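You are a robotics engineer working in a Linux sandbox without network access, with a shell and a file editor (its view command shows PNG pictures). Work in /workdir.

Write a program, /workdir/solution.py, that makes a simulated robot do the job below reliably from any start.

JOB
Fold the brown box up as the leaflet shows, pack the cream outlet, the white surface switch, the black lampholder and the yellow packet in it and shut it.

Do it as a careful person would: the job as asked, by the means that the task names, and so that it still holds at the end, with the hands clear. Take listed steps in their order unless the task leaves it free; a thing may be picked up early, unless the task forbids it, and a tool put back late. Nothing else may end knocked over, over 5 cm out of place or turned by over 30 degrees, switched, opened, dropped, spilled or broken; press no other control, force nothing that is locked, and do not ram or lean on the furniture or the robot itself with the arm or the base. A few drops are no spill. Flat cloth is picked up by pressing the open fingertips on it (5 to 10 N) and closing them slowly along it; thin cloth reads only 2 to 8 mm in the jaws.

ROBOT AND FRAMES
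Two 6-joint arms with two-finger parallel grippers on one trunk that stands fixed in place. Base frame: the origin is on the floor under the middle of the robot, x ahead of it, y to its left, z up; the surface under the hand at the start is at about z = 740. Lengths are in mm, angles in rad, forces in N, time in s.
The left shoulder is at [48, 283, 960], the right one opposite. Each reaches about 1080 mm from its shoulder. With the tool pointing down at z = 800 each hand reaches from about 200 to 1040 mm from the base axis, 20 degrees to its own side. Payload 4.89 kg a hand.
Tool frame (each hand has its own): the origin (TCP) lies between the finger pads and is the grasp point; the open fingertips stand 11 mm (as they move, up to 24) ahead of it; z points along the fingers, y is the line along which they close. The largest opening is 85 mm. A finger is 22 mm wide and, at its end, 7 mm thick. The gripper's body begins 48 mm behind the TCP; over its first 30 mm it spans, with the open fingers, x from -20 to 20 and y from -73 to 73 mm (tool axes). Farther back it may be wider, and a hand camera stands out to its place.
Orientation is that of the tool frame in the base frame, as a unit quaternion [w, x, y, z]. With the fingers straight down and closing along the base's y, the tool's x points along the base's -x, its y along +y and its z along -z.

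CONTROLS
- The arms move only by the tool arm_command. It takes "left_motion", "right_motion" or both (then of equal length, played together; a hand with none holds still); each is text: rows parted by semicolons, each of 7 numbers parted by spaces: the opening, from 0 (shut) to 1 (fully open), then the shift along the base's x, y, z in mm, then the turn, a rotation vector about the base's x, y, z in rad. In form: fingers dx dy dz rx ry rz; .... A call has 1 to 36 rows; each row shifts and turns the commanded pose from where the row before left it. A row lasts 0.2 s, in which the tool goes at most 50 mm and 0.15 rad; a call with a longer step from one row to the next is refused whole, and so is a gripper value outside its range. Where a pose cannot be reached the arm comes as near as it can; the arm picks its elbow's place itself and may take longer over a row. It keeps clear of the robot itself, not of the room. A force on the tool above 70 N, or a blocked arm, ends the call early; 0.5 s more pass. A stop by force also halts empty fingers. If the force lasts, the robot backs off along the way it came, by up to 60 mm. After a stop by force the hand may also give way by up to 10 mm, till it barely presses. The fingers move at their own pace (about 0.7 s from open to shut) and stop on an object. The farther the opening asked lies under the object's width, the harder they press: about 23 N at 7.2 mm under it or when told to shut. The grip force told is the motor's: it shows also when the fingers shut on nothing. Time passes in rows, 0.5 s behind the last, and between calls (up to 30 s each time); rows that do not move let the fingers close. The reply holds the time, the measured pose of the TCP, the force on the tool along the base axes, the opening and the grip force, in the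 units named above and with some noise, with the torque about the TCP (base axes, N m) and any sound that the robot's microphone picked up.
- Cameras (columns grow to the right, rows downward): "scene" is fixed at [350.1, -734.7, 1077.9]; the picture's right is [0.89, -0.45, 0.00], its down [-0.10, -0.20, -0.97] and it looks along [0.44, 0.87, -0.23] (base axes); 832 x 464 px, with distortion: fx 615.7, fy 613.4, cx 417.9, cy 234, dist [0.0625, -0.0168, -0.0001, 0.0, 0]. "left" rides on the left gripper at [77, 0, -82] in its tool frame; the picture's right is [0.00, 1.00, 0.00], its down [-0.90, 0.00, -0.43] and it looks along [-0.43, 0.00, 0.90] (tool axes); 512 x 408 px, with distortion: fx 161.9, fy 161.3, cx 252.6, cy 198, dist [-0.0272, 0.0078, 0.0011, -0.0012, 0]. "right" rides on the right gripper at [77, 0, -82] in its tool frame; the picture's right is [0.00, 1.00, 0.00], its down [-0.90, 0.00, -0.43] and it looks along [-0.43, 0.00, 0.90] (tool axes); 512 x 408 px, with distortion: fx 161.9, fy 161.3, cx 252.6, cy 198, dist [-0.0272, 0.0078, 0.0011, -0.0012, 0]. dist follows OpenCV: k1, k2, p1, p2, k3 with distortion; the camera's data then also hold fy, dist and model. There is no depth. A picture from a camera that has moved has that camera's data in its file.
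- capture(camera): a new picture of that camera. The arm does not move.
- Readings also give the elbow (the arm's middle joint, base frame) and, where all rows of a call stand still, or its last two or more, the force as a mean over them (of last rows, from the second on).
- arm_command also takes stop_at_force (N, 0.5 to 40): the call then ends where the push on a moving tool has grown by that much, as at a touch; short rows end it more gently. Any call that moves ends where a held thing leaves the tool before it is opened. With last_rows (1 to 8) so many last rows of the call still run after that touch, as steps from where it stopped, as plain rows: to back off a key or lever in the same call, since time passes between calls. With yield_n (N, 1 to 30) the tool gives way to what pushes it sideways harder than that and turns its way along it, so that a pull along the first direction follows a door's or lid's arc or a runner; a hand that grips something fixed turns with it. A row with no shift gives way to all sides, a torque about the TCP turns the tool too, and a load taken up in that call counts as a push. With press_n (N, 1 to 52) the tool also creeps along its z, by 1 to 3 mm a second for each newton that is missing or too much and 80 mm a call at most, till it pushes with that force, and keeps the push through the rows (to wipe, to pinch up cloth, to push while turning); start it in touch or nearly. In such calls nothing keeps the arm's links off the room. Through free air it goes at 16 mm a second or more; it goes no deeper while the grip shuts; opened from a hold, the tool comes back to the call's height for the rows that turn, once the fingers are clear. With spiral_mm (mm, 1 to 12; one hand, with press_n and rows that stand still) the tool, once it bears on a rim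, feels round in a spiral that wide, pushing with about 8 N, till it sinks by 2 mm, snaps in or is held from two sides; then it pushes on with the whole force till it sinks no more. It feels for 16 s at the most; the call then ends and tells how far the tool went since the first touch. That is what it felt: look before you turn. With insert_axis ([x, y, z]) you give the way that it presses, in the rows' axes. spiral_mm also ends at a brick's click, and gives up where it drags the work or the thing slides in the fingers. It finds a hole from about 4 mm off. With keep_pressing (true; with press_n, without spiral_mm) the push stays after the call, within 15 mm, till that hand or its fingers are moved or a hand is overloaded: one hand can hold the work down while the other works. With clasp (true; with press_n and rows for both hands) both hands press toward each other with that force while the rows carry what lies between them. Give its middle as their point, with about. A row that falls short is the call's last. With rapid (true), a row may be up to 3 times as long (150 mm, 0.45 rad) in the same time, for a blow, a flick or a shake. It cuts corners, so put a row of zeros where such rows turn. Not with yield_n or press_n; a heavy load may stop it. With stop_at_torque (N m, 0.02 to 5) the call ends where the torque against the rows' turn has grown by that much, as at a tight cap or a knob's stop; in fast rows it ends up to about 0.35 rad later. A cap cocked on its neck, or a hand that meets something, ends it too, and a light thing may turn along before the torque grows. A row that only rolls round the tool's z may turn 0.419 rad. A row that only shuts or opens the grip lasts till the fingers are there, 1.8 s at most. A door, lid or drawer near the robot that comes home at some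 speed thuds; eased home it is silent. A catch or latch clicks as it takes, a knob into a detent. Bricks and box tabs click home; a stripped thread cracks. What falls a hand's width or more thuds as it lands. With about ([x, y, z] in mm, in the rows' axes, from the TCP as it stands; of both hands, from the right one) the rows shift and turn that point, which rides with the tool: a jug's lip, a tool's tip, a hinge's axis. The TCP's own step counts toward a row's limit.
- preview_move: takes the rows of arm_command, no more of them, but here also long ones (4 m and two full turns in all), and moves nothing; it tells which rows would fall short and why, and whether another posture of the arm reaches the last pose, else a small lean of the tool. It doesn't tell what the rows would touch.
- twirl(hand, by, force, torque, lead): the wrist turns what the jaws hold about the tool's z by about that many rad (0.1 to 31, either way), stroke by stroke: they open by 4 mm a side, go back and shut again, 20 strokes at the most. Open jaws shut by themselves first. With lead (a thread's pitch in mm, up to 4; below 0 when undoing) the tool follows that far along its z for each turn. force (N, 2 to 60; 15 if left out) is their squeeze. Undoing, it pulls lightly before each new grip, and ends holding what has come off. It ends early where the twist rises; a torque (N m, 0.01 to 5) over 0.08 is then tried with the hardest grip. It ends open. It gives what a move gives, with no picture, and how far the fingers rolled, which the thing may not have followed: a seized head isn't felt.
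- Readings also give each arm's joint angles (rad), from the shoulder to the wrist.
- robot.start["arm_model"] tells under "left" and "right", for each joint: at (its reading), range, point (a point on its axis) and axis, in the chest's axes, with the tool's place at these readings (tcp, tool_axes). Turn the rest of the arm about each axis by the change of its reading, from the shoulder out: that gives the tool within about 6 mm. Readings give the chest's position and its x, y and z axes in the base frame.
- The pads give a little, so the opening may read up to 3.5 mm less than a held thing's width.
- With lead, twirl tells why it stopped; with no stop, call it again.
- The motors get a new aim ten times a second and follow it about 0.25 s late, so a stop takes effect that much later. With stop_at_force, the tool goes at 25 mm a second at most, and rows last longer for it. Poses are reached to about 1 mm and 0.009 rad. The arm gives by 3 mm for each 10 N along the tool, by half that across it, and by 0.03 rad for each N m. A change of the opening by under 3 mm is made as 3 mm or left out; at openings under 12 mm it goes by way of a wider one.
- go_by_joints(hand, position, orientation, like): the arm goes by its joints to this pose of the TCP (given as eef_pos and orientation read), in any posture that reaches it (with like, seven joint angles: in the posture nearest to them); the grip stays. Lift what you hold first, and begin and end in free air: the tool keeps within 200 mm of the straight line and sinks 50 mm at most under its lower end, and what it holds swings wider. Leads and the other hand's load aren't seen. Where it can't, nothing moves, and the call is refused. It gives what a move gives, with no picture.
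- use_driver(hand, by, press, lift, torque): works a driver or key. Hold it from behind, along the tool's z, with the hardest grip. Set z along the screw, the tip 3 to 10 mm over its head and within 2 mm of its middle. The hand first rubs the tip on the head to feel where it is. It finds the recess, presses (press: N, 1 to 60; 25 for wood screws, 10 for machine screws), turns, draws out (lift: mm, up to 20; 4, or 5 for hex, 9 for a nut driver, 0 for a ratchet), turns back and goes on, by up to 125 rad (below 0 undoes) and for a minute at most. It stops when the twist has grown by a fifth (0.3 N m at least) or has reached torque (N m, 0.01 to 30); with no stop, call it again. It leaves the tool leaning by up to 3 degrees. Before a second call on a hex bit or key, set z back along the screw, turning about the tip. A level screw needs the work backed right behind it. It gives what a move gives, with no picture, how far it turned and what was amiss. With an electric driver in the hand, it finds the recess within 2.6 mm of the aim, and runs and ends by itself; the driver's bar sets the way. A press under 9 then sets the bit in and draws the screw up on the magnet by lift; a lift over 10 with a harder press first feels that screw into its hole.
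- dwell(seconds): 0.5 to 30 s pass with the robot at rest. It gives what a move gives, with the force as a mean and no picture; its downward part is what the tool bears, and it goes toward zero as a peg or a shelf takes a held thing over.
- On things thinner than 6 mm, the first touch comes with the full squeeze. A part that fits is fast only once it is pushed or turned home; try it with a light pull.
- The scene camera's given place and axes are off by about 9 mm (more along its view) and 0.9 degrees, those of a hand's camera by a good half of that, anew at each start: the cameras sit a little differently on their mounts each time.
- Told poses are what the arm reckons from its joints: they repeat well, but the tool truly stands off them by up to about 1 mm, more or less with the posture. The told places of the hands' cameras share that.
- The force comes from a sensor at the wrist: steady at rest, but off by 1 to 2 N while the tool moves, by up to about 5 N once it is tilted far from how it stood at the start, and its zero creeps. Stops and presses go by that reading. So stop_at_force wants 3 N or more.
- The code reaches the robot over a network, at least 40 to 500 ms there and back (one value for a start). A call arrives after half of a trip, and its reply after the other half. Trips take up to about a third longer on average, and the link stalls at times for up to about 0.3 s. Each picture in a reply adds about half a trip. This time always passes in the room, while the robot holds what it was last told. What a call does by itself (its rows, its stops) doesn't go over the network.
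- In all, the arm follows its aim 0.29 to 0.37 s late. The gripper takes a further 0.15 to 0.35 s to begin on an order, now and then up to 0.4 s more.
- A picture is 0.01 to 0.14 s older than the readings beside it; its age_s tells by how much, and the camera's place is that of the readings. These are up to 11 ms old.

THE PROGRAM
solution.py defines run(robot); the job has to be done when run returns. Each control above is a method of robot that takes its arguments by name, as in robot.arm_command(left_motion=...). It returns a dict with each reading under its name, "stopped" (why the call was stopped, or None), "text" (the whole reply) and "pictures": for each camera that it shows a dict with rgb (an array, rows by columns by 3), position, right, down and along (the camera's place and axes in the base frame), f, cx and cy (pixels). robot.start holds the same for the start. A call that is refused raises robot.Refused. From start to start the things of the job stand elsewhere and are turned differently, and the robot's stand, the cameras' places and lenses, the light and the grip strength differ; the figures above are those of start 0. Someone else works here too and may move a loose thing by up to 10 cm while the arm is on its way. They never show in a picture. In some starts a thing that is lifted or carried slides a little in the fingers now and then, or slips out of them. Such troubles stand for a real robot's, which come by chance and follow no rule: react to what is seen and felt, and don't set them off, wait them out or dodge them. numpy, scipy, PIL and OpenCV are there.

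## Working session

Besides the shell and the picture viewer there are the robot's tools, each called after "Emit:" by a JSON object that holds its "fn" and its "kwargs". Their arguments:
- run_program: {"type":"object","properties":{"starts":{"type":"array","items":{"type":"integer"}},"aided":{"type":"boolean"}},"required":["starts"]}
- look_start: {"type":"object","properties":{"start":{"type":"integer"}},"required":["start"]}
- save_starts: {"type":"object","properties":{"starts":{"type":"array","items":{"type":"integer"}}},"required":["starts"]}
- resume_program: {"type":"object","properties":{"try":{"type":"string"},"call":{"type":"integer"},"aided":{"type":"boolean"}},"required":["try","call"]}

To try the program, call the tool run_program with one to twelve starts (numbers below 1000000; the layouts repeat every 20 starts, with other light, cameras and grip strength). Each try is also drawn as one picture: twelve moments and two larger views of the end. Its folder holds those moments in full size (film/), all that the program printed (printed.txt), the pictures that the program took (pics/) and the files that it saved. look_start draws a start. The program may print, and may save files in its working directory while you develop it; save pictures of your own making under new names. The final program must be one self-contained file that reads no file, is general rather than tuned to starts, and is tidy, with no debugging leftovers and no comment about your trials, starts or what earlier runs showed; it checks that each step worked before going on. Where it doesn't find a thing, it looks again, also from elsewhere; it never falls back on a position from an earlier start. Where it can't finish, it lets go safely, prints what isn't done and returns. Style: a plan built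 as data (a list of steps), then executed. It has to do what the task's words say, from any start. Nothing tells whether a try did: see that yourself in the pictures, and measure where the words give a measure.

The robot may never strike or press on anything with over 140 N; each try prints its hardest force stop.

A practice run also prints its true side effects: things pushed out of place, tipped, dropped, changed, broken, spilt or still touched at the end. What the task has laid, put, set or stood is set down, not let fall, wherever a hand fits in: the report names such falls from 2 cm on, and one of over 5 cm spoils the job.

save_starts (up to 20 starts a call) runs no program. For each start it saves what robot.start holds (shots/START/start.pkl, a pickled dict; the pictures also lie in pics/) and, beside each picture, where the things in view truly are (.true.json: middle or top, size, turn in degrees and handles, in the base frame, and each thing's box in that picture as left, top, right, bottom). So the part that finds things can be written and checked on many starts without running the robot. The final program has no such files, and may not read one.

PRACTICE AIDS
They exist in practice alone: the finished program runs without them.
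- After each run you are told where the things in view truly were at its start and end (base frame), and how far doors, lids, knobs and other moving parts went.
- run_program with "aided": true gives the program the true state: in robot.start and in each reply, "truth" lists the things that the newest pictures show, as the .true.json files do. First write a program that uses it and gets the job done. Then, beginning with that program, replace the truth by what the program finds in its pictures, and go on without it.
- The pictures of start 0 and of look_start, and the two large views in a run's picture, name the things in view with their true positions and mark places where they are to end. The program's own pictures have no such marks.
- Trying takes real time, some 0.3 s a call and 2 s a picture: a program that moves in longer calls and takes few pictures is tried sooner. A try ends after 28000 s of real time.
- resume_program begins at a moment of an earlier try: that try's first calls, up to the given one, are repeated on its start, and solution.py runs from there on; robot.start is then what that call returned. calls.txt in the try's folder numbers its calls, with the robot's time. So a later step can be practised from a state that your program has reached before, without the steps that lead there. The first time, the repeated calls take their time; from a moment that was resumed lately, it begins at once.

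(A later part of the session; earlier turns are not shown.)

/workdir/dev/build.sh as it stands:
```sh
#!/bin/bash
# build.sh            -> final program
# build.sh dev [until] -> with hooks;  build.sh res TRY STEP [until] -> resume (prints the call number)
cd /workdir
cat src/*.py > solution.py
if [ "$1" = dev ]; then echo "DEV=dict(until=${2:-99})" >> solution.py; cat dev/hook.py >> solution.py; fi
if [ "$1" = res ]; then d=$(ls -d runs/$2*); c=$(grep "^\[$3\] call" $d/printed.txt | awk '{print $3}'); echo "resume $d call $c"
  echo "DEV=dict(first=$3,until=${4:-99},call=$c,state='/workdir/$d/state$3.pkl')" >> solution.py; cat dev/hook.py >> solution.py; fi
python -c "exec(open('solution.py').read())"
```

```bash
cd /workdir && cat src/f_steps.py
```

```text
# -------------------------------------------------------------------------------------- the steps

FINGER = 11.0


def outward(hand):
    """The roll at which a hand's jaws close along x and its camera points away from the other hand."""
    return -90 * SIDE[hand]


def steps_between(start, end, size):
    return np.linspace(start, end, int(abs(end - start) / size) + 2)


class Crease:
    """Poses of shut fingers across a hinge: out is from the hinge to the side of the fingers."""

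    def __init__(self, job, step, name, length):
        self.arms, self.hand, self.pose, self.length = job.arms, step.hand, step.work[0], length
        self.out = PANELS[name].out
        self.foot = self.pose[:2] - self.out * ((self.pose[:2] - PANELS[name].hinge) @ self.out)
        self.edge, self.z = length, 0

    def __call__(self, out, z):
        x, y = self.foot + self.out * (out + FINGER)
        return self.pose._replace(x=x, y=y, z=z)

    def now(self):
        pose = self.arms.at(self.hand)
        return (pose[:2] - self.foot) @ self.out - FINGER, pose.z

    def catch(self, out, up, bite):
        """Sets the fingers down beside an edge that rests at out, up, and feels for it.
        Near the table they go slowly, for they chatter on it."""
        arms, hand = self.arms, self.hand
        beside, z = out + 4 + up / 5, max(up - 10, -5)
        arms.go(hand, self(beside, z + 70))
        if arms.touch(hand, self(beside, z + 14), 8, 5):
            raise Failed("something lies beside the edge")
        arms.push(hand, self(beside, max(z, 3.5)), step=3)
        arms.push(hand, self(beside, z), step=1, still=2)
        self.z = self.now()[1]
        arms.push(hand, self(beside, self.z), self(out - bite, self.z), step=1 + up / 10, still=4)
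        self.edge = self.now()[0]

    def rim(self, angle):
        return self.length * np.array([cos(angle), sin(angle)])

    def arc(self, start, end):
        return [self.rim(a) - self.rim(start) for a in steps_between(start, end, 5)]

    def along(self, way, bite):
        return [self(self.edge - bite + out, self.z + up) for out, up in way]

    def drag(self, way, bite, still=4):
        """Takes the edge along by friction, through points (out, up) from where it rests. The fingers
        aim bite mm into the card, and the arm's give makes the force. Returns whether it is still there."""
        poses = self.along(way, bite)
        self.arms.push(self.hand, poses[0], step=1.5, still=2)
        self.arms.push(self.hand, *poses[1:], step=5, still=still)
        return self.arms.force(self.hand)[:2] @ self.out > 3

    def loosen(self, way, bite, rest):
        """Only the very fingertips get hold of a flat edge. This raises it a little and eases it
        back to the height rest, where it stays and can be held firmly."""
        outs, ups = np.transpose(way)
        back = [self.along([(np.interp(up, ups, outs), up)], share * bite)[0]
                for up, share in zip(np.linspace(ups[-1], rest, 5), (1, 0.7, 0.45, 0.2, 0))]
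        for _ in range(3):
            held = self.drag(way, bite, still=10)
            self.arms.push(self.hand, *back, *self.along([(0, rest), (0, 3)], -3), step=4)
            if held:
                self.z += 0.5
                self.arms.push(self.hand, *self.along([(0, 0)], -3), step=1)
                return
            self.catch(self.length, 0, bite)
        raise Failed("the edge does not come up")

    def bend(self, start, end, radius):
        """Follows a standing panel from one angle to another."""
        way = []
        for a in steps_between(start, end, 10):
            if a <= 90:
                out, z = self.length * cos(a), min(self.length * sin(a) - 10, radius * sin(a) + 1)
            else:
                out, z = radius * cos(a), radius * sin(a) + CARD / 2 * (1 - cos(a))
            way.append(self(out + CARD / 2 * sin(a), max(z, 1)))
        self.arms.push(self.hand, *way, step=20)


def fold_over(job, step):
    """Bends one panel past its mark, holds it till the crease has set and lets it back gently."""
    (name, fold), = step.folds.items()
    length = np.max((PANELS[name].outline - PANELS[name].hinge) @ PANELS[name].out)
    crease, now = Crease(job, step, name, length), job.box.get(name, 0)
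    job.pin(step)
    if now < 30:
        crease.catch(*crease.rim(now), 5)
        if now < 12:
            crease.loosen(crease.arc(0, 21), 7.5, 9)
        crease.drag(crease.arc(max(now, 6), 50), 5.5)
        now, peak = 50, fold.peak
    else:
        job.arms.go(step.hand, crease(length * cos(now) + 15, 65), crease(length * cos(now) + 15, 25), step=20)
        peak = min(fold.peak + (fold.angle - now) / 0.6, fold.peak + 12)
    crease.bend(now, peak, length * 0.73)
    job.arms.wait(12)
    crease.bend(peak, min(55, fold.angle - 20), length * 0.73)


def turn_in_ears(job, step):
    """Sweeps each ear of a side inward and pinches it against the side, then straightens the side."""
    arms, hand, s = job.arms, step.hand, SIDE[step.hand]
    job.pin(step)
    for end in (-1, 1):
        def jaws(x, y, z=9, width=50, lean=0):
            return Pose(end * x, s * y, z, 0, 0, s * lean, width)

        arms.go(hand, jaws(135, 137, 70, 22, 12))
        if arms.touch(hand, jaws(135, 137, 11, 22, 12), 8, 5):
            raise Failed("something lies beside the ear")
        arms.push(hand, jaws(135, 130, 11, 22, 12), jaws(135, 128, 11, 50, 12), still=2)
        arms.push(hand, *[jaws(x, y, 11, lean=12) for x, y in [(135, 122), (129, 100), (116, 85)]],
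                  jaws(100, 84.5), jaws(56, 84.5), step=6, swing=3)
        arms.push(hand, jaws(56, 84.5, width=18), still=14)
        arms.push(hand, jaws(56, 84.5), still=4)
        arms.push(hand, jaws(75, 84.5, 90), step=20)
    clear = Pose(0, s * 125, 35, outward(hand))
    arms.go(hand, clear._replace(z=90), clear)
    arms.push(hand, clear._replace(y=s * 101), still=2)
    arms.push(hand, clear)


def straddle(hand, y, x, z, tilt, width):
    """Open jaws across a wall that runs along y, with the tip of the pad on the -x side at x, z."""
    return Pose(x + width / 2 * cos(tilt), y, z + width / 2 * sin(tilt), outward(hand), -tilt, 0, width)


def front_angles(box):
    """The front wall's angle, and that between it and the inner wall."""
    return box.get("front wall", 0), box.get("wall top", 0) + box.get("inner wall", 0)


def raise_front_wall(job, step):
    """Lifts the front wall by the edge of its inner wall, on a way that curls the inner wall over."""
    wall, top = front_angles(job.box)
    out, up = 49.3 * cos(wall) + 53.3 * cos(wall + top), 49.3 * sin(wall) + 53.3 * sin(wall + top)
    crease = Crease(job, step, "front wall", 102.6)
    job.pin(step)
    crease.catch(out, up, 4)
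    if up < 6:
        crease.loosen([(0, 0), (-0.4, 8.5), (-1.8, 17)], 4, 4)
    curl = [(102, 8.5), (99, 23), (93, 35), (84, 42), (72, 47), (57, 54), (37, 63), (15, 68), (-7, 69), (-28, 65)]
    crease.drag([(0, 0)] + [(x - out, z - crease.z) for x, z in curl if x < out - 0.5 and z > crease.z], 5)
    job.arms.wait(10)
    job.arms.push(step.hand, crease(0, 80), crease(38, 95), crease(68, 100), step=15)


def roll_in_inner_wall(job, step):
    """One finger stands the front wall up while the other rolls the inner wall over the ears. The
    jaws then pinch both walls together, and a push from above clicks the tabs in."""
    arms, hand = job.arms, step.hand

    def jaws(x, z, tilt, width=42):
        return straddle(hand, 30, x, z, tilt, width)

    if min(front_angles(job.box)) < 32:
        raise_front_wall(job, FRONT_WALL)
    else:
        job.pin(step)
    arms.go(hand, jaws(-190, 110, 10), jaws(-190, 58, 10))
    arms.push(hand, jaws(-170, 52, 20), jaws(-145, 50, 25), jaws(-125, 48, 30), jaws(-100, 44, 30),
              jaws(-88, 40, 30), jaws(-84, 32, 30), jaws(-84, 24, 25), step=5, swing=3, still=2)
    for z, tilt, width in [(22, 16, 37), (21, 7, 31), (20, 0, 26), (7, 0, 29), (7, 0, 24), (7, 0, 18), (7, 0, 12), (7, 0, 6)]:
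        arms.push(hand, jaws(-84, z, tilt, width), step=5, swing=3, still=2)
        if arms.reading[hand + "_grip_width"] > width + 8:
            raise Failed("the inner wall jams in the jaws")
    arms.push(hand, jaws(-90, 7, 0, 22), still=3)
    top = Pose(-78, 30, 52, outward(hand), width=0)
    arms.go(hand, jaws(-90, 115, 0, 22), top._replace(z=115), step=25)
    arms.press(hand, top, 30)


def along_lid(wall, lid, length):
    """Out from the back wall's hinge and up, of the point that lies length into the lid."""
    return np.array([cos([wall, wall + lid]), sin([wall, wall + lid])]) @ (49.2, length)


def raise_back_wall(job, step):
    """Lifts the lid a little by the edge of its flap, hooks a leaning finger under its wing and
    swings it up until the back wall stands."""
    arms, hand = job.arms, step.hand

    def hook(wall, lid, y):
        out, up = along_lid(wall, lid, 118)
        return Pose(88.5 + out, y, max(up - 20 + (min(y, 129) - 129) / 0.58, 8), outward(hand), 0, 30)

    job.pin(step)
    wall, lid = (job.box.get(name, 0) for name in ("back wall", "lid"))
    edge = along_lid(wall, lid, 194.1)
    if edge[1] < 42:
        crease = Crease(job, step, "back wall", 243.3)
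        crease.catch(*edge, 3.5)
        way = [along_lid(*shape, 194.1) - edge for shape in [(3, 4), (6, 10), (7, 16), (7, 22), (7, 29)]]
        crease.loosen([(0, 0)] + [point for point in way if point[1] > 0], 3.5, 52 - edge[1])
        arms.go(hand, crease(250, 110))
        wall, lid = 0, 15
    clear = hook(wall, lid, 152)
    arms.go(hand, clear._replace(z=clear.z + 90), clear._replace(z=clear.z + 10))
    arms.push(hand, clear, step=4)
    arms.touch(hand, hook(wall, lid, 129), 4, 4)
    way = [hook(a, np.interp(a, [wall, wall + 10], [lid, 24]), np.interp(a, [wall + 5, wall + 40], [129, 121]))
           for a in steps_between(wall, 86, 5)]
    arms.push(hand, *way, step=12)
    arms.wait(2)
    arms.push(hand, *[hook(a, 14, 121) for a in steps_between(86, 30, 5)], step=12)
    arms.go(hand, hook(30, 14, 160), Pose(40, 185, TRAVEL, outward(hand)))


def lay_lid_down(job, step):
    """Presses the lid back on to the table, where its flap and wings can be creased."""
    arms, hand = job.arms, step.hand
    crease = Crease(job, step, "back wall", 100)
    job.pin(step)
    way = [crease(100 * cos(a) - 2 * FINGER, 100 * sin(a) + CARD) for a in steps_between(72, 2, 8)]
    arms.go(hand, way[0])
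    arms.push(hand, *way, step=12)
    arms.push(hand, way[-1]._replace(z=CARD - 5), step=1)
    arms.wait(12)
    arms.push(hand, arms.at(hand, z=50), step=5)


def raise_lid(job, step):
    """Takes the lid by its left wing and stands it up until the back wall's crease has set."""
    arms, hand = job.arms, step.hand

    def on_wing(a, width, back=0):
        out, up = 130 + back * sin(20), 16 + back * cos(20)
        return Pose(81.5 + out * cos(a) - up * sin(a), 87.5 if width == 0 else 92,
                    CARD / 2 + out * sin(a) + up * cos(a), 0, 20 - a, 0, width)

    job.pin(step)
    now = job.box["back wall"] + 0.6 * job.box["lid"]
    arms.go(hand, on_wing(now, 44, 50))
    if arms.touch(hand, on_wing(now, 44), 8, 5):
        raise Failed("the fingers land on the wing")
    arms.push(hand, on_wing(now, 0), still=5)
    arms.push(hand, *[on_wing(a, 0) for a in steps_between(now, 90, 5)], step=20, swing=3.5)
    arms.wait(10)
    arms.push(hand, *[on_wing(a, 0) for a in steps_between(90, 56, 5)], step=20, swing=3.5)
    arms.push(hand, on_wing(56, 44), still=5)
    arms.go(hand, on_wing(56, 44, 60), Pose(40, 130, 200))


def pack(job, step):
    """Takes a thing from where it lies and sets it down in its slot."""
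    arms, hand, item = job.arms, step.hand, step.item
    above = Pose(*item.slot, item.grasp + 70, width=item.squeeze)
    arms.go(OTHER[hand], step.hold[0])
    arms.go(hand, Pose(0, -190, TRAVEL, width=OPEN))
    grasp = job.reach_for(hand, item)
    arms.go(hand, grasp._replace(z=arms.at(hand).z))
    if arms.touch(hand, grasp, 6, 5):
        raise Failed(f"the fingers land on the {item.name}")
    if abs(arms.grip(hand, item.squeeze) - item.width) > 6:
        arms.grip(hand, grasp.width)
        raise Failed(f"the {item.name} is not in the jaws")
    try:
        arms.push(hand, arms.at(hand, z=above.z), step=15, carrying=True)
        arms.push(hand, above, step=25, still=1, carrying=True)
        if job.follow_box():
            arms.push(hand, above, step=25, still=1, carrying=True)
    finally:
        if not arms.touch(hand, arms.at(hand, z=item.grasp + 11), 5, 5):
            arms.touch(hand, arms.at(hand, z=item.grasp - 4), 3)
        arms.grip(hand, item.width + 8)


def behind_lid(hand, angle, lid, width, inset, tilt):
    """Open jaws whose far pad lies on the outside of the lid, inset from the flap's crease.
    angle is the lid's slope, of which at least lid is in the lid's own crease."""
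    wall, out = min(90, angle - lid), 152.9 - inset
    x = 81.5 + 49.2 * cos(wall) + out * cos(angle) + CARD / 2 * sin(angle)
    z = CARD / 2 + 49.2 * sin(wall) + out * sin(angle) - CARD / 2 * cos(angle)
    return straddle(hand, 35, x - width * cos(tilt), z - width * sin(tilt), tilt, width)


def shut(job, step):
    """Pushes the lid over, squeezes its flap in behind the front wall and presses the lid home.
    The other hand first holds the front wall down and then backs the box up from behind."""
    arms, hand, other = job.arms, step.hand, OTHER[step.hand]
    lid = job.box["lid"]
    slope = job.box["back wall"] + lid

    def on_lid(angle, width=76, tilt=-15):
        return behind_lid(hand, angle, lid, width, np.interp(angle, [90, 128], [12, 35]), tilt)

    arms.go(hand, arms.at(hand, z=280))
    job.pin(step, 20)
    clear = behind_lid(hand, slope - 10, lid, 76, 0, -15)
    arms.go(hand, clear._replace(z=280), clear, step=20)
    arms.push(hand, *map(on_lid, steps_between(slope - 5, 125, 5)), step=10)
    arms.push(hand, *map(on_lid, (128, 131, 134, 137)), step=3, stop_at_force=6)
    for width in (68, 60, 53):
        arms.push(hand, on_lid(137, width), still=2)
    pin, backstop = step.hold[:2]
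    arms.go(other, pin._replace(x=pin.x - 15, z=pin.z + 15), pin._replace(x=-110, y=-170, z=110, width=40),
            *[backstop._replace(x=120, y=y, z=z) for y, z in [(-170, 110), (-100, 70), (backstop.y, backstop.z)]])
    arms.push(other, backstop, step=5)
    arms.push(hand, *[on_lid(angle, width, angle + bias - 180) for angle, width, bias in [
        (141, 52, 30), (145, 49, 33), (149, 46, 37), (153, 43, 41), (156, 42, 42)]], step=3, swing=3)
    for point in [(-67, 62, 25), (-68, 58, 20), (-76, 57, 10), (-76, 54, 0), (-76, 50, 0)]:
        arms.push(hand, straddle(hand, 35, *point, 42), step=3, swing=3, stop_at_force=10)
    arms.wait(10)
    arms.go(other, backstop._replace(x=115), step=3)
    arms.go(other, backstop._replace(x=120, y=-120, z=100))
    arms.go(hand, arms.at(hand, z=80), step=3)


# --------------------------------------------------------------------------------------- the plan

# work and hold: the outermost poses of the working hand and of the other; hold[0] pins the box.
# look: the x from which the result is inspected. folds: the hinge angles that are then measured.
# sets: those that follow from them.
Step = namedtuple("Step", "name action hand work hold look folds sets item", defaults=({}, {}, None))
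Fold = namedtuple("Fold", "angle least most peak", defaults=(-20, 180, None))


def pin_at(hand, x, y, width=60, roll=None):
    return [Pose(x, y, CARD, outward(hand) if roll is None else roll, width=width)]


def side_step(hand):
    s = SIDE[hand]
    return Step(f"raise the {hand} side", fold_over, hand, [Pose(0, s * 160, 0, outward(hand))],
                pin_at(OTHER[hand], 0, -s * 55), 60, {f"{hand} side": Fold(81, 70, 100, 136)})


def ears_step(hand):
    s = SIDE[hand]
    return Step(f"turn in the {hand} ears", turn_in_ears, hand,
                [Pose(x, s * 135, 11, 0, 0, s * 12, 40) for x in (-135, 135)], pin_at(OTHER[hand], 0, -s * 55), 60,
                {f"{hand} {ear}": Fold(85, 60) for ear in ("front ear", "back ear")})


def wing_step(hand):
    s = SIDE[hand]
    return Step(f"fold the {hand} wing", fold_over, hand, [Pose(205, s * 148, 0, outward(hand))],
                pin_at(OTHER[hand], 195, -s * 55, 50), 220, {f"{hand} wing": Fold(93, 86, 110, 159)})


FRONT_WALL = Step("raise the front wall", raise_front_wall, "left", [Pose(-199, 18, 0)],
                  pin_at("right", 45, -30, 30, 135), 55, {"front wall": Fold(48, 33), "wall top": Fold(45, 32)})

SHUT = Step("shut the lid", shut, "left",
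            [behind_lid("left", 32, 0, 76, -80, -15), straddle("left", 35, -67, 62, 25, 42)],
            [Pose(-80, -45, 52, 0, -30, 0, 50), Pose(93.9, 5, 30, 0, 0, -25, 40), Pose(120, -170, 110, 0, 0, -25, 40)],
            60, {"back wall": Fold(88, 78), "lid": Fold(92, 84)}, {"flap": 88})


def pack_step(item):
    """A box with things in it is not slid again, so packing needs the room for shutting too."""
    return Step(f"pack the {item.name}", pack, "right", [Pose(*item.slot, 15, width=item.width), *SHUT.hold],
                [Pose(0, 230, TRAVEL), *SHUT.work], 40, item=item)


PLAN = [
    side_step("right"),
    side_step("left"),
    ears_step("left"),
    ears_step("right"),
    FRONT_WALL,
    Step("roll in the inner wall", roll_in_inner_wall, "left",
         [straddle("left", 30, -190, 58, 10, 42), straddle("left", 30, -125, 48, 30, 42)], FRONT_WALL.hold, 55,
         {"front wall": Fold(90, 82, 100), "wall top": Fold(90), "inner wall": Fold(90)},
         {"wall top": 90, "inner wall": 90, "left side": 89, "right side": 89}),
    Step("raise the back wall", raise_back_wall, "left", [Pose(341, 30, 0), Pose(252, 152, 8, -90, 0, 30)],
         pin_at("right", -40, -15, 40, 0), 40, {"back wall": Fold(40, 25), "lid": Fold(14)}),
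    Step("lay the lid down", lay_lid_down, "left", [Pose(102, 55, 98), Pose(170, 55, CARD)],
         pin_at("right", -40, -15, 40, 0), 40, {"back wall": Fold(8, -5, 20), "lid": Fold(10)}),
    Step("fold the flap", fold_over, "left", [Pose(345, 35, 0)], pin_at("right", 165, -45), 240,
         {"flap": Fold(68, 58, 88, 118)}),
    wing_step("left"),
    wing_step("right"),
    Step("stand the lid up", raise_lid, "left", [Pose(230, 92, 60, 0, 20, 0, 44), Pose(65, 88, 131, 0, -70)],
         pin_at("right", 0, -45, 50), 40, {"back wall": Fold(42, 30), "lid": Fold(0)}),
    *map(pack_step, ITEMS),
    SHUT,
]
```

```bash
cd /workdir && cat src/d_arms.py src/g_job.py && dev/build.sh res 056 6 12
```

```text
# ----------------------------------------------------------------------------------------- moving

# The point between the fingertips, z above the table. With roll 0 the jaws close along y and the
# camera is on the -x side; lean is the angle by which the wrist stands off toward x and y.
Pose = namedtuple("Pose", "x y z roll lean_x lean_y width", defaults=(0, 0, 0, 0))

DOWN = np.diag([-1.0, 1.0, -1.0])
ARM_BASE = {hand: np.array([60.0, 420.0 * s]) for hand, s in SIDE.items()}
WRIST = 266.0
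OPEN = 85.0
HOVER, TRAVEL, HIGH = 80.0, 130.0, 334.0


def tool_axes(pose):
    return turn([-pose.lean_y, pose.lean_x, 0]) @ turn([0, 0, pose.roll]) @ DOWN


def tip_ahead(width):
    return np.interp(width, [0, 13, 26, 42, 51, 68, 85], [24, 24.3, 23.8, 22.2, 20.7, 16.8, 10.9])


def tcp(pose):
    return np.array([pose.x, pose.y, TABLE + pose.z]) - tool_axes(pose)[:, 2] * tip_ahead(pose.width)


def wrist_reach(z):
    """How far from its arm's base a wrist can be at this height above the table."""
    return np.hypot(np.sqrt(780 ** 2 - (TABLE + z - 960) ** 2) + 100, 127) - 8


def shifted(pose, place):
    x, y = lay(pose[:2], place)
    lean_x, lean_y = lay(pose[4:6], (0, 0, place[2]))
    return Pose(x, y, pose.z, pose.roll + place[2], lean_x, lean_y, pose.width)


class Arms:
    """Moves the hands through poses that are given in the frame at self.place."""

    def __init__(self, robot):
        self.robot, self.reading, self.place = robot, robot.start, np.zeros(3)
        self.aim = {hand: Pose(0, 0, 0, width=OPEN) for hand in HANDS}
        self.sync(*HANDS)

    def measured(self, hand):
        aim = self.aim[hand]
        axes = Rotation.from_quat(np.roll(self.reading[hand + "_orientation"], -1)).as_matrix()
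        slant = np.linalg.norm(axes[:2, 2]) + 1e-9
        lean = -axes[:2, 2] / slant * np.degrees(np.arctan2(slant, -axes[2, 2]))
        upright = turn([lean[1], -lean[0], 0]) @ axes @ DOWN
        roll = aim.roll + wrap(np.degrees(np.arctan2(upright[1, 0], upright[0, 0])) - aim.roll)
        tip = self.reading[hand + "_eef_pos"] + axes[:, 2] * tip_ahead(aim.width) - (0, 0, TABLE)
        return Pose(*tip, roll, *lean, aim.width)

    def sync(self, *hands):
        self.aim.update({hand: self.measured(hand) for hand in hands})

    def from_base(self, pose):
        return shifted(pose, (*lay(-self.place[:2], (0, 0, -self.place[2])), -self.place[2]))

    def at(self, hand, **changes):
        return self.from_base(self.measured(hand))._replace(**changes)

    def force(self, hand):
        return turn([0, 0, -self.place[2]]) @ self.reading[hand + "_ft_force"]

    def in_base(self, hand, pose):
        """The pose in the base frame, leaning toward the arm's base if it is out of reach upright."""
        pose = shifted(pose, self.place)
        wrist = pose[:3] - tool_axes(pose)[:, 2] * WRIST
        back = ARM_BASE[hand] - wrist[:2]
        excess = np.clip(np.linalg.norm(back) - wrist_reach(wrist[2]), 0, 150)
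        lean = pose[4:6] + back / np.linalg.norm(back) * np.degrees(np.arcsin(excess / WRIST))
        return pose._replace(lean_x=lean[0], lean_y=lean[1])

    def fill_in(self, hands, goals, step, swing):
        """The poses, one for each hand and row, on straight lines from the present aims through the goals."""
        way = [[self.aim[hand] for hand in hands]]
        for goal in goals:
            start = [a._replace(width=b.width) for a, b in zip(way[-1], goal)]
            count = max(max(np.linalg.norm(tcp(b) - tcp(a)) / step, np.linalg.norm(np.subtract(b, a)[3:6]) / swing)
                        for a, b in zip(start, goal))
            line = np.linspace(start, goal, int(count) + 2)[int(start == way[-1]):]
            way += [[Pose(*pose) for pose in poses] for poses in line]
        return way[1:]

    def row(self, hand, pose):
        before, self.aim[hand] = self.aim[hand], pose
        twist = Rotation.from_matrix(tool_axes(pose) @ tool_axes(before).T).as_rotvec()
        return " ".join(f"{v:.5f}" for v in [pose.width / OPEN, *(tcp(pose) - tcp(before)), *twist])

    def move(self, paths, step, swing=7.5, still=0, carrying=False, **options):
        """Runs each hand's list of poses, step mm and swing degrees a row, and then still rows of rest.
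        Returns whether a touch that was asked for ended it."""
        goals = [[self.in_base(hand, pose) for hand, pose in zip(paths, poses)] for poses in zip(*paths.values())]
        way = self.fill_in(paths, goals + goals[-1:] * still, step, swing)
        while way:
            part, way = way[:36], way[36:]
            motion = {hand + "_motion": ";".join(self.row(hand, poses[i]) for poses in part)
                      for i, hand in enumerate(paths)}
            self.reading = self.robot.arm_command(**motion, **options)
            stop = self.reading["stopped"]
            if stop or "press_n" in options:
                self.sync(*paths)
            if stop and "as was asked" in stop:
                return True
            if stop and (carrying or "left the tool" not in stop):
                raise Failed(stop)
            if stop:
                row = int(re.search(r"row (\d+)", stop)[1])
                way = self.fill_in(paths, part[min(row, len(part) - 1):] + way, step, swing)
        return False

    def is_at(self, hand, goal, tolerance):
        now, goal = self.measured(hand), self.in_base(hand, goal)
        return np.max(np.abs(np.subtract(now, goal))) < tolerance

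    def travel(self, step=44, **goals):
        """Takes one hand or both through free air, each to one pose."""
        for tolerance in (1.5, 3, 3):
            if all(self.is_at(hand, goal, tolerance) for hand, goal in goals.items()):
                return
            self.sync(*goals)
            self.move({hand: [goal] for hand, goal in goals.items()}, step, still=1)
        if not all(self.is_at(hand, goal, 6) for hand, goal in goals.items()):
            raise Failed("a hand does not get to its place")

    def go(self, hand, *poses, step=44):
        for pose in poses:
            self.travel(step, **{hand: pose})

    def push(self, hand, *poses, step=8, **options):
        """Follows the poses whatever the card does."""
        return self.move({hand: poses}, step, **options)

    def touch(self, hand, pose, force=4, step=2):
        """Goes toward the pose until the hand meets something. Returns whether it did."""
        return self.push(hand, pose, step=step, stop_at_force=force)

    def grip(self, hand, width):
        self.sync(hand)
        self.push(hand, self.at(hand, width=width), step=20, still=5)
        return self.reading[hand + "_grip_width"]

    def let_go(self, hand):
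        """Opens the jaws if they are shut on something."""
        width = self.reading[hand + "_grip_width"]
        if self.aim[hand].width < min(width - 1.2, 25):
            self.grip(hand, min(width + 14, OPEN))

    def press(self, hand, pose, force, **options):
        """Comes down on a surface at the pose and bears on it."""
        self.sync(hand)
        if self.touch(hand, pose._replace(z=pose.z + 10), 8, 5):
            raise Failed("the hand meets something above its place")
        if not self.touch(hand, pose._replace(z=pose.z - 7), 5):
            raise Failed("the hand finds nothing to press on")
        self.push(hand, self.at(hand), still=5, press_n=force, insert_axis=[0, 0, -1], **options)

    def wait(self, seconds):
        self.reading = self.robot.dwell(seconds=seconds)


class Job:
    """Carries out the plan and keeps track of the box."""

    def __init__(self, robot):
        self.robot, self.arms = robot, Arms(robot)
        self.mounts = {hand: np.zeros(7) for hand in HANDS}
        self.box = self.board = self.room = None

    def view(self, hand):
        return View(hand, self.robot.capture(camera=hand)["pictures"][hand], self.mounts[hand])

    def keep(self, box):
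        self.box, self.arms.place = box, place_of(box)

    def survey(self):
        """Finds the blank, calibrates the hand cameras on it and maps what stands round it."""
        arms = self.arms
        arms.travel(**{hand: arms.at(hand, z=HIGH) for hand in HANDS})
        for y in (30, 130, -70):
            views = []
            for x in (720, 470):
                arms.travel(**{hand: Pose(x, y + 200 * s, HIGH, width=OPEN) for hand, s in SIDE.items()})
                views += map(self.view, HANDS)
            box = search_box(views[::2], {}, [(600, 200, heading) for heading in (0, 90, 180, 270)], 240, 45)
            middle, close = lay((40, 0), place_of(box)), []
            for hand, s in SIDE.items():
                away = middle - ARM_BASE[hand]
                x, y = ARM_BASE[hand] + away * min(1, 850 / np.linalg.norm(away))
                arms.go(OTHER[hand], Pose(470, middle[1] - s * 350, HIGH, width=OPEN))
                for roll, z in ((0, 240), (-90, 160), (90, 160), (0, 100)):
                    arms.go(hand, Pose(x + 20 * cos(roll), y + 20 * sin(roll), z, roll, width=OPEN))
                    close.append(self.view(hand))
                arms.go(hand, Pose(470, middle[1] + s * 350, HIGH, width=OPEN))
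            box, _, count = fit_box(views + close, box, {"x": 20, "y": 20, "heading": 5}, (14, 9, 4, 2, 2), True)
            if count > 1500:
                self.keep(box)
                self.board = find_board(views[1::2])[1]
                self.room = Room(views + close, box, self.board)
                return
            for mount in self.mounts.values():
                mount[:] = 0
        raise Failed("the blank is not to be seen")

    def locate(self, views, box, hinges=()):
        """Measures the place of a box that is thought to be as given, and searches for it if it is
        not there. The named hinges may have any angle and are measured too."""
        spread = {name: 15 if name in hinges else 4 for name in box} | {"x": 8, "y": 8, "heading": 3}
        for lost in (False, True):
            found = box = search_box(views, box, [place_of(box)], 120, 40) if lost else box
            if hinges:
                found = best_angles(views, box, hinges)
                rough = fit_box(views, found, spread, (9, 4))[0]
                found = best_angles(views, box | {name: rough[name] for name in PLACE}, hinges)
            found, error, count = fit_box(views, found, spread)
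            if count > 40 and conflict(views, found) < 0.02 and max(error[name] for name in PLACE) < 2:
                return box | {name: found[name] for name in box if name in (*PLACE, *hinges, "back wall", "lid")}
        raise Failed("the box is not to be seen")

    def follow_box(self):
        """Looks whether the box is still in its place. Returns True if it has been moved."""
        box = self.locate([self.view(hand) for hand in HANDS], self.box)
        moved = effort(place_of(box), self.arms.place) > 8
        if moved:
            self.keep(box)
        return moved

    def slide(self, goal):
        """Slides the box under two fingertips. They can only turn it while it moves, so they stir."""
        arms, start = self.arms, self.arms.place
        arms.go("left", Pose(0, 0, TRAVEL, width=OPEN), Pose(0, 0, 65, width=OPEN))
        arms.touch("left", Pose(0, 0, 12, width=OPEN), 8, 5)
        shift, swing = lay(goal[:2] - start[:2], (0, 0, -start[2])), goal[2] - start[2]
        rounds = np.ceil(max(abs(swing) - np.linalg.norm(shift) / 10, 0) / 5)
        way = []
        for t in np.linspace(0, 1, 2 + 10 * int(rounds)):
            radius = 9 * min(1, 3 * rounds * t, 3 * rounds * (1 - t))
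            x, y = 1.08 * t * shift + lay((radius, 0), (0, 0, 360 * rounds * t))
            way.append(Pose(x, y, CARD - 4, 1.08 * t * swing, width=OPEN))
        arms.push("left", way[0], step=3, still=1)
        arms.push("left", *way[1:], step=10, swing=1.2, still=1)
        arms.go("left", arms.at("left", z=TRAVEL))
        self.keep(self.box | dict(zip(PLACE, goal)))
        arms.go("left", Pose(40, 0, 170, width=OPEN))
        self.keep(self.locate([self.view("left")], self.box))

    def make_room(self, steps):
        """Slides the box to where the next steps have room, unless the first one has room as it is."""
        arms, room = self.arms, self.room
        if room.step_margin(steps[0], self.box, arms.place) > -1:
            return
        goal, served = room.station(steps, self.box)
        arms.go("right", arms.from_base(Pose(min(goal[0], self.box["x"]), min(goal[1], self.box["y"]) - 280, 230)))
        for _ in range(10):
            self.slide(room.next_place(self.box, goal))
            shapes = shapes_before(served, self.box)
            margin = min(room.step_margin(step, box, arms.place) for step, box in zip(served, shapes))
            if margin > 3 or effort(arms.place, goal) < 6:
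                return
        if room.step_margin(steps[0], self.box, arms.place) < -10:
            raise Failed("the box does not slide to where there is room")

    def to_lookouts(self, x):
        """Lifts both hands and takes them, each on its own side, to where they see the box."""
        arms = self.arms
        for hand in sorted(HANDS, key=lambda hand: abs(arms.force(hand)[2])):
            arms.let_go(hand)
            if arms.at(hand).z < TRAVEL - 5:
                arms.go(hand, arms.at(hand, z=TRAVEL))
        arms.travel(**{hand: arms.at(hand, y=s * max(120, s * arms.at(hand).y)) for hand, s in SIDE.items()})
        arms.travel(**{hand: lookouts(hand, x)[0] for hand in HANDS})

    def pin(self, step, force=35):
        """Brings the working hand above its work, pins the box with the other and measures the box."""
        arms, other, pin = self.arms, OTHER[step.hand], step.hold[0]
        ready = {hand: pose._replace(z=max(TRAVEL, arms.at(hand).z if hand == step.hand else 0))
                 for hand, pose in ((step.hand, step.work[0]), (other, pin))}
        arms.travel(**{hand: pose._replace(y=SIDE[hand] * max(120, abs(pose.y))) for hand, pose in ready.items()})
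        arms.travel(**ready)
        arms.go(other, pin._replace(z=pin.z + 62))
        arms.press(other, pin, force, keep_pressing=True)
        before, on_lid = arms.place, pin.x > 131
        tipped = {"bottom": self.box.get("back wall", 0), "back wall": 0, "lid": 0} if on_lid else {}
        box = self.locate([self.view(hand) for hand in HANDS], self.box | tipped)
        self.keep(self.box | {name: box[name] for name in PLACE} if on_lid else box)
        if effort(before, arms.place) > 15:
            raise Failed("the box has been moved")

    def reach_for(self, hand, item):
        """Finds a thing and brings the open hand over it, till it is seen to lie where the hand
        came for. Returns the pose to grasp it in."""
        arms = self.arms
        for x, y in [*(self.board[:2] + [(30, 0), (30, 110), (-70, 60), (-70, -60), (30, -110)]), arms.place[:2]]:
            arms.go(hand, arms.at(hand, z=150), arms.from_base(Pose(x, y, 150, width=OPEN)))
            seen = spot_item(self.view(hand), item, (x, y), 260)
            for _ in range(4):
                if seen is None:
                    break
                aimed = seen
                arms.go(hand, *[arms.from_base(aimed._replace(z=z, width=OPEN)) for z in (arms.at(hand).z, HOVER)])
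                seen = spot_item(self.view(hand), item, aimed[:2], 130)
                if seen and np.hypot(seen.x - aimed.x, seen.y - aimed.y) < 10:
                    return arms.from_base(seen._replace(roll=aimed.roll + wrap(seen.roll - aimed.roll, item.period)))
        raise Failed(f"the {item.name} is not to be seen")

    def is_packed(self, hand, item):
        arms = self.arms
        arms.go(hand, arms.at(hand, z=max(HOVER, arms.at(hand).z)), Pose(*item.slot, HOVER, width=OPEN))
        self.follow_box()
        return spot_item(self.view(hand), item, lay(item.slot, arms.place), 15) is not None

    def inspect(self, step):
        """Looks at the box and tells whether the step has had its effect."""
        if step.item:
            return self.is_packed(step.hand, step.item)
        self.to_lookouts(step.look)
        views = [self.view(hand) for hand in HANDS]
        self.arms.travel(**{hand: lookouts(hand, step.look)[1] for hand in HANDS})
        views += map(self.view, HANDS)
        seen = self.locate(views, folded(self.box, step), step.folds)
        done = all(fold.least <= seen[name] <= fold.most for name, fold in step.folds.items())
        self.keep(seen | step.sets if done else self.box | {name: seen[name] for name in (*PLACE, *step.folds)})
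        return done

    def perform(self, steps):
        """Does the first of the steps, again if need be, until it is seen to be done."""
        step = steps[0]
        for _ in range(5):
            self.make_room(steps)
            try:
                step.action(self, step)
            except Failed as trouble:
                print(f"{step.name}: {trouble}")
            if self.inspect(step):
                return
        raise Failed("it does not work")

    def clear_hands(self):
        for hand in HANDS:
            self.arms.let_go(hand)
            self.arms.go(hand, self.arms.at(hand, z=250))


def run(robot):
    job, steps = Job(robot), list(PLAN)
    try:
        job.survey()
        while steps:
            job.perform(steps)
            print("done:", steps.pop(0).name)
    except (Failed, robot.Refused) as trouble:
        print(f"stopped: {trouble}\nnot done: " + ", ".join(step.name for step in steps))
    job.clear_hands()
resume runs/056_start16 call 258
```

Emit:
{"fn": "resume_program", "kwargs": {"try": "056_start16", "call": 258, "aided": true}}

```text
start 16: the program ran to its end; ended at 1049 s after 248 calls; force stops 0; side effects: none; picture: runs/057_start16/film.png
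truly, at the start (base frame, mm): brown box middle [526.0, 266.0, 741.0], turned -98.0 degrees; cream outlet middle [453.0, -52.0, 765.0], turned 86.0 degrees; brown box inside top [528.0, 266.0, 743.0], turned -98.0 degrees; white surface switch middle [459.0, 39.0, 763.0], turned 86.0 degrees; black lampholder middle [557.0, -60.0, 766.0], turned 86.0 degrees; yellow packet middle [564.0, 32.0, 761.0], turned 86.0 degrees; card box leaflet middle [753.0, -126.0, 873.0], turned -96.0 degrees; brown box left side middle [543.0, 381.0, 741.0], turned to 0.0 degrees (shut 90.0, open 0.0); small black board middle [506.0, -11.0, 745.0], turned 86.0 degrees; brown box left back ear middle [647.0, 365.0, 741.0], turned to 0.0 degrees (shut 90.0, open 0.0); brown box left front ear middle [436.0, 396.0, 741.0], turned to -0.0 degrees (shut 90.0, open 0.0); brown box back wall middle [631.0, 251.0, 741.0], turned to -0.0 degrees (shut 90.0, open 0.0); brown box left lid wing middle [749.0, 340.0, 741.0], turned to 0.0 degrees (shut 90.0, open 0.0); white face plate middle [590.0, -445.0, 757.0], turned -90.0 degrees; brown box front wall middle [421.0, 281.0, 741.0], turned to -0.0 degrees (shut 90.0, open 0.0); blue work t-shirt middle [823.0, 574.0, 790.0], its own corners (two of the hem, then the upper outer ends) [[922.0, 531.0, 746.0], [890.0, 549.0, 745.0], [921.0, 614.0, 774.0], [920.0, 599.0, 748.0]], the middle of its top edge [765.0, 596.0, 822.0], 12% lying open
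truly, at the end (base frame, mm): brown box middle [538.0, 282.0, 741.0], turned -100.0 degrees; cream outlet middle [453.0, -52.0, 765.0], turned 86.0 degrees; brown box inside top [540.0, 282.0, 743.0], turned -100.0 degrees; white surface switch middle [459.0, 39.0, 763.0], turned 86.0 degrees; black lampholder middle [557.0, -60.0, 766.0], turned 86.0 degrees; yellow packet middle [564.0, 32.0, 761.0], turned 86.0 degrees; brown box wall top middle [461.0, 296.0, 791.0], turned to 89.4 degrees (shut 90.0, open 0.0); brown box left lid wing middle [706.0, 342.0, 846.0], turned to 90.0 degrees (shut 90.0, open 0.0); brown box right lid wing middle [676.0, 171.0, 846.0], turned to 93.6 degrees (shut 90.0, open 0.0); brown box left side middle [554.0, 373.0, 766.0], turned to 89.2 degrees (shut 90.0, open 0.0); brown box right side middle [523.0, 192.0, 766.0], turned to 89.2 degrees (shut 90.0, open 0.0); brown box lid flap middle [742.0, 247.0, 910.0], turned to 64.8 degrees (shut 90.0, open 0.0); brown box front wall middle [458.0, 296.0, 766.0], turned to 89.4 degrees (shut 90.0, open 0.0); brown box left back ear middle [628.0, 332.0, 766.0], turned to 87.1 degrees (shut 90.0, open 0.0); brown box right back ear middle [605.0, 206.0, 766.0], turned to 88.2 degrees (shut 90.0, open 0.0); brown box lid middle [704.0, 254.0, 832.0], turned to 13.2 degrees (shut 90.0, open 0.0)
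truly, parts that move: brown box left side turns from 90 (shut) to 0 (open) degrees: 0 at the start, 0 to 91 on the way, 89.2 at the end; brown box left back ear turns from 90 (shut) to 0 (open) degrees: 0 at the start, 0 to 88.1 on the way, 87.1 at the end; brown box left front ear turns from 90 (shut) to 0 (open) degrees: -0 at the start, -0 to 99.2 on the way, 89.6 at the end; brown box back wall turns from 90 (shut) to 0 (open) degrees: -0 at the start, -0 to 81.3 on the way, 38.3 at the end; brown box left lid wing turns from 90 (shut) to 0 (open) degrees: 0 at the start, 0 to 157 on the way, 90 at the end; brown box front wall turns from 90 (shut) to 0 (open) degrees: -0 at the start, -0 to 90.8 on the way, 89.4 at the end; brown box right side turns from 90 (shut) to 0 (open) degrees: 79.4 at the start, 79.2 to 91.7 on the way, 89.2 at the end; brown box right front ear turns from 90 (shut) to 0 (open) degrees: 87.7 at the start, 87.4 to 103.7 on the way, 89.6 at the end
[6] call 260 529s margin -147
  270 at [451.3 257.4   5.9] moved [14.3  3.7 -0.8] err [0.6 0.2 0. ]  c0.000 0s
  279 at [394.9 246.1   9.1] moved [ 5.9  0.7 -0.9] err [ 0.5 -0.1  0. ]  c0.000 0s
  318 at [396.6 245.5   8.2] moved [ 2.  -0.6 -0.9] err [ 0.4 -0.1  0.2] B30/31 lid27/26 c0.000 2s
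done: raise the back wall
[7] call 319 651s margin 21
  342 at [397.  245.9   8.2] moved [0.4 0.  0. ] err [-0.  -0.5  0.1] B1/2 lid6 c0.000 2s
done: lay the lid down
[8] call 343 699s margin 7
  383 at [395.8 244.    9.1] moved [-0.9 -2.4  1. ] err [ 0.2 -0.3 -0. ] fl66/65 c0.000 1s
done: fold the flap
[9] call 384 792s margin 19
  416 at [396. 244.   9.] moved [ 0.4 -0.4  0.1] err [-0.2 -0.3 -0.1] Lw94/94 c0.000 1s
done: fold the left wing
[10] call 417 865s margin 7
  449 at [396.8 244.1   9.1] moved [ 0.4 -0.5  0.3] err [0.4 0.1 0.1] Rw94/94 c0.000 1s
done: fold the right wing
[11] call 450 938s margin -107
  459 at [400.7 242.8   2.4] moved [ 4.  -1.3  2.8] err [0.5 0.2 0.2]  c0.000 0s
  468 at [508.3 275.4  -8. ] moved [-22.4  -5.7   1.1] err [ 1.3 -0.   0. ]  c0.000 0s
  503 at [538.5 282.2  -9.8] moved [0.4 1.1 0.2] err [ 0.  -0.2  0. ] B37/38 lid16/13 c0.000 2s
done: stand the lid up
[12] call 504 1046s margin 9
stopped: dev end
not done: pack the cream outlet, pack the white surface switch, pack the black lampholder, pack the yellow packet, shut the lid
```

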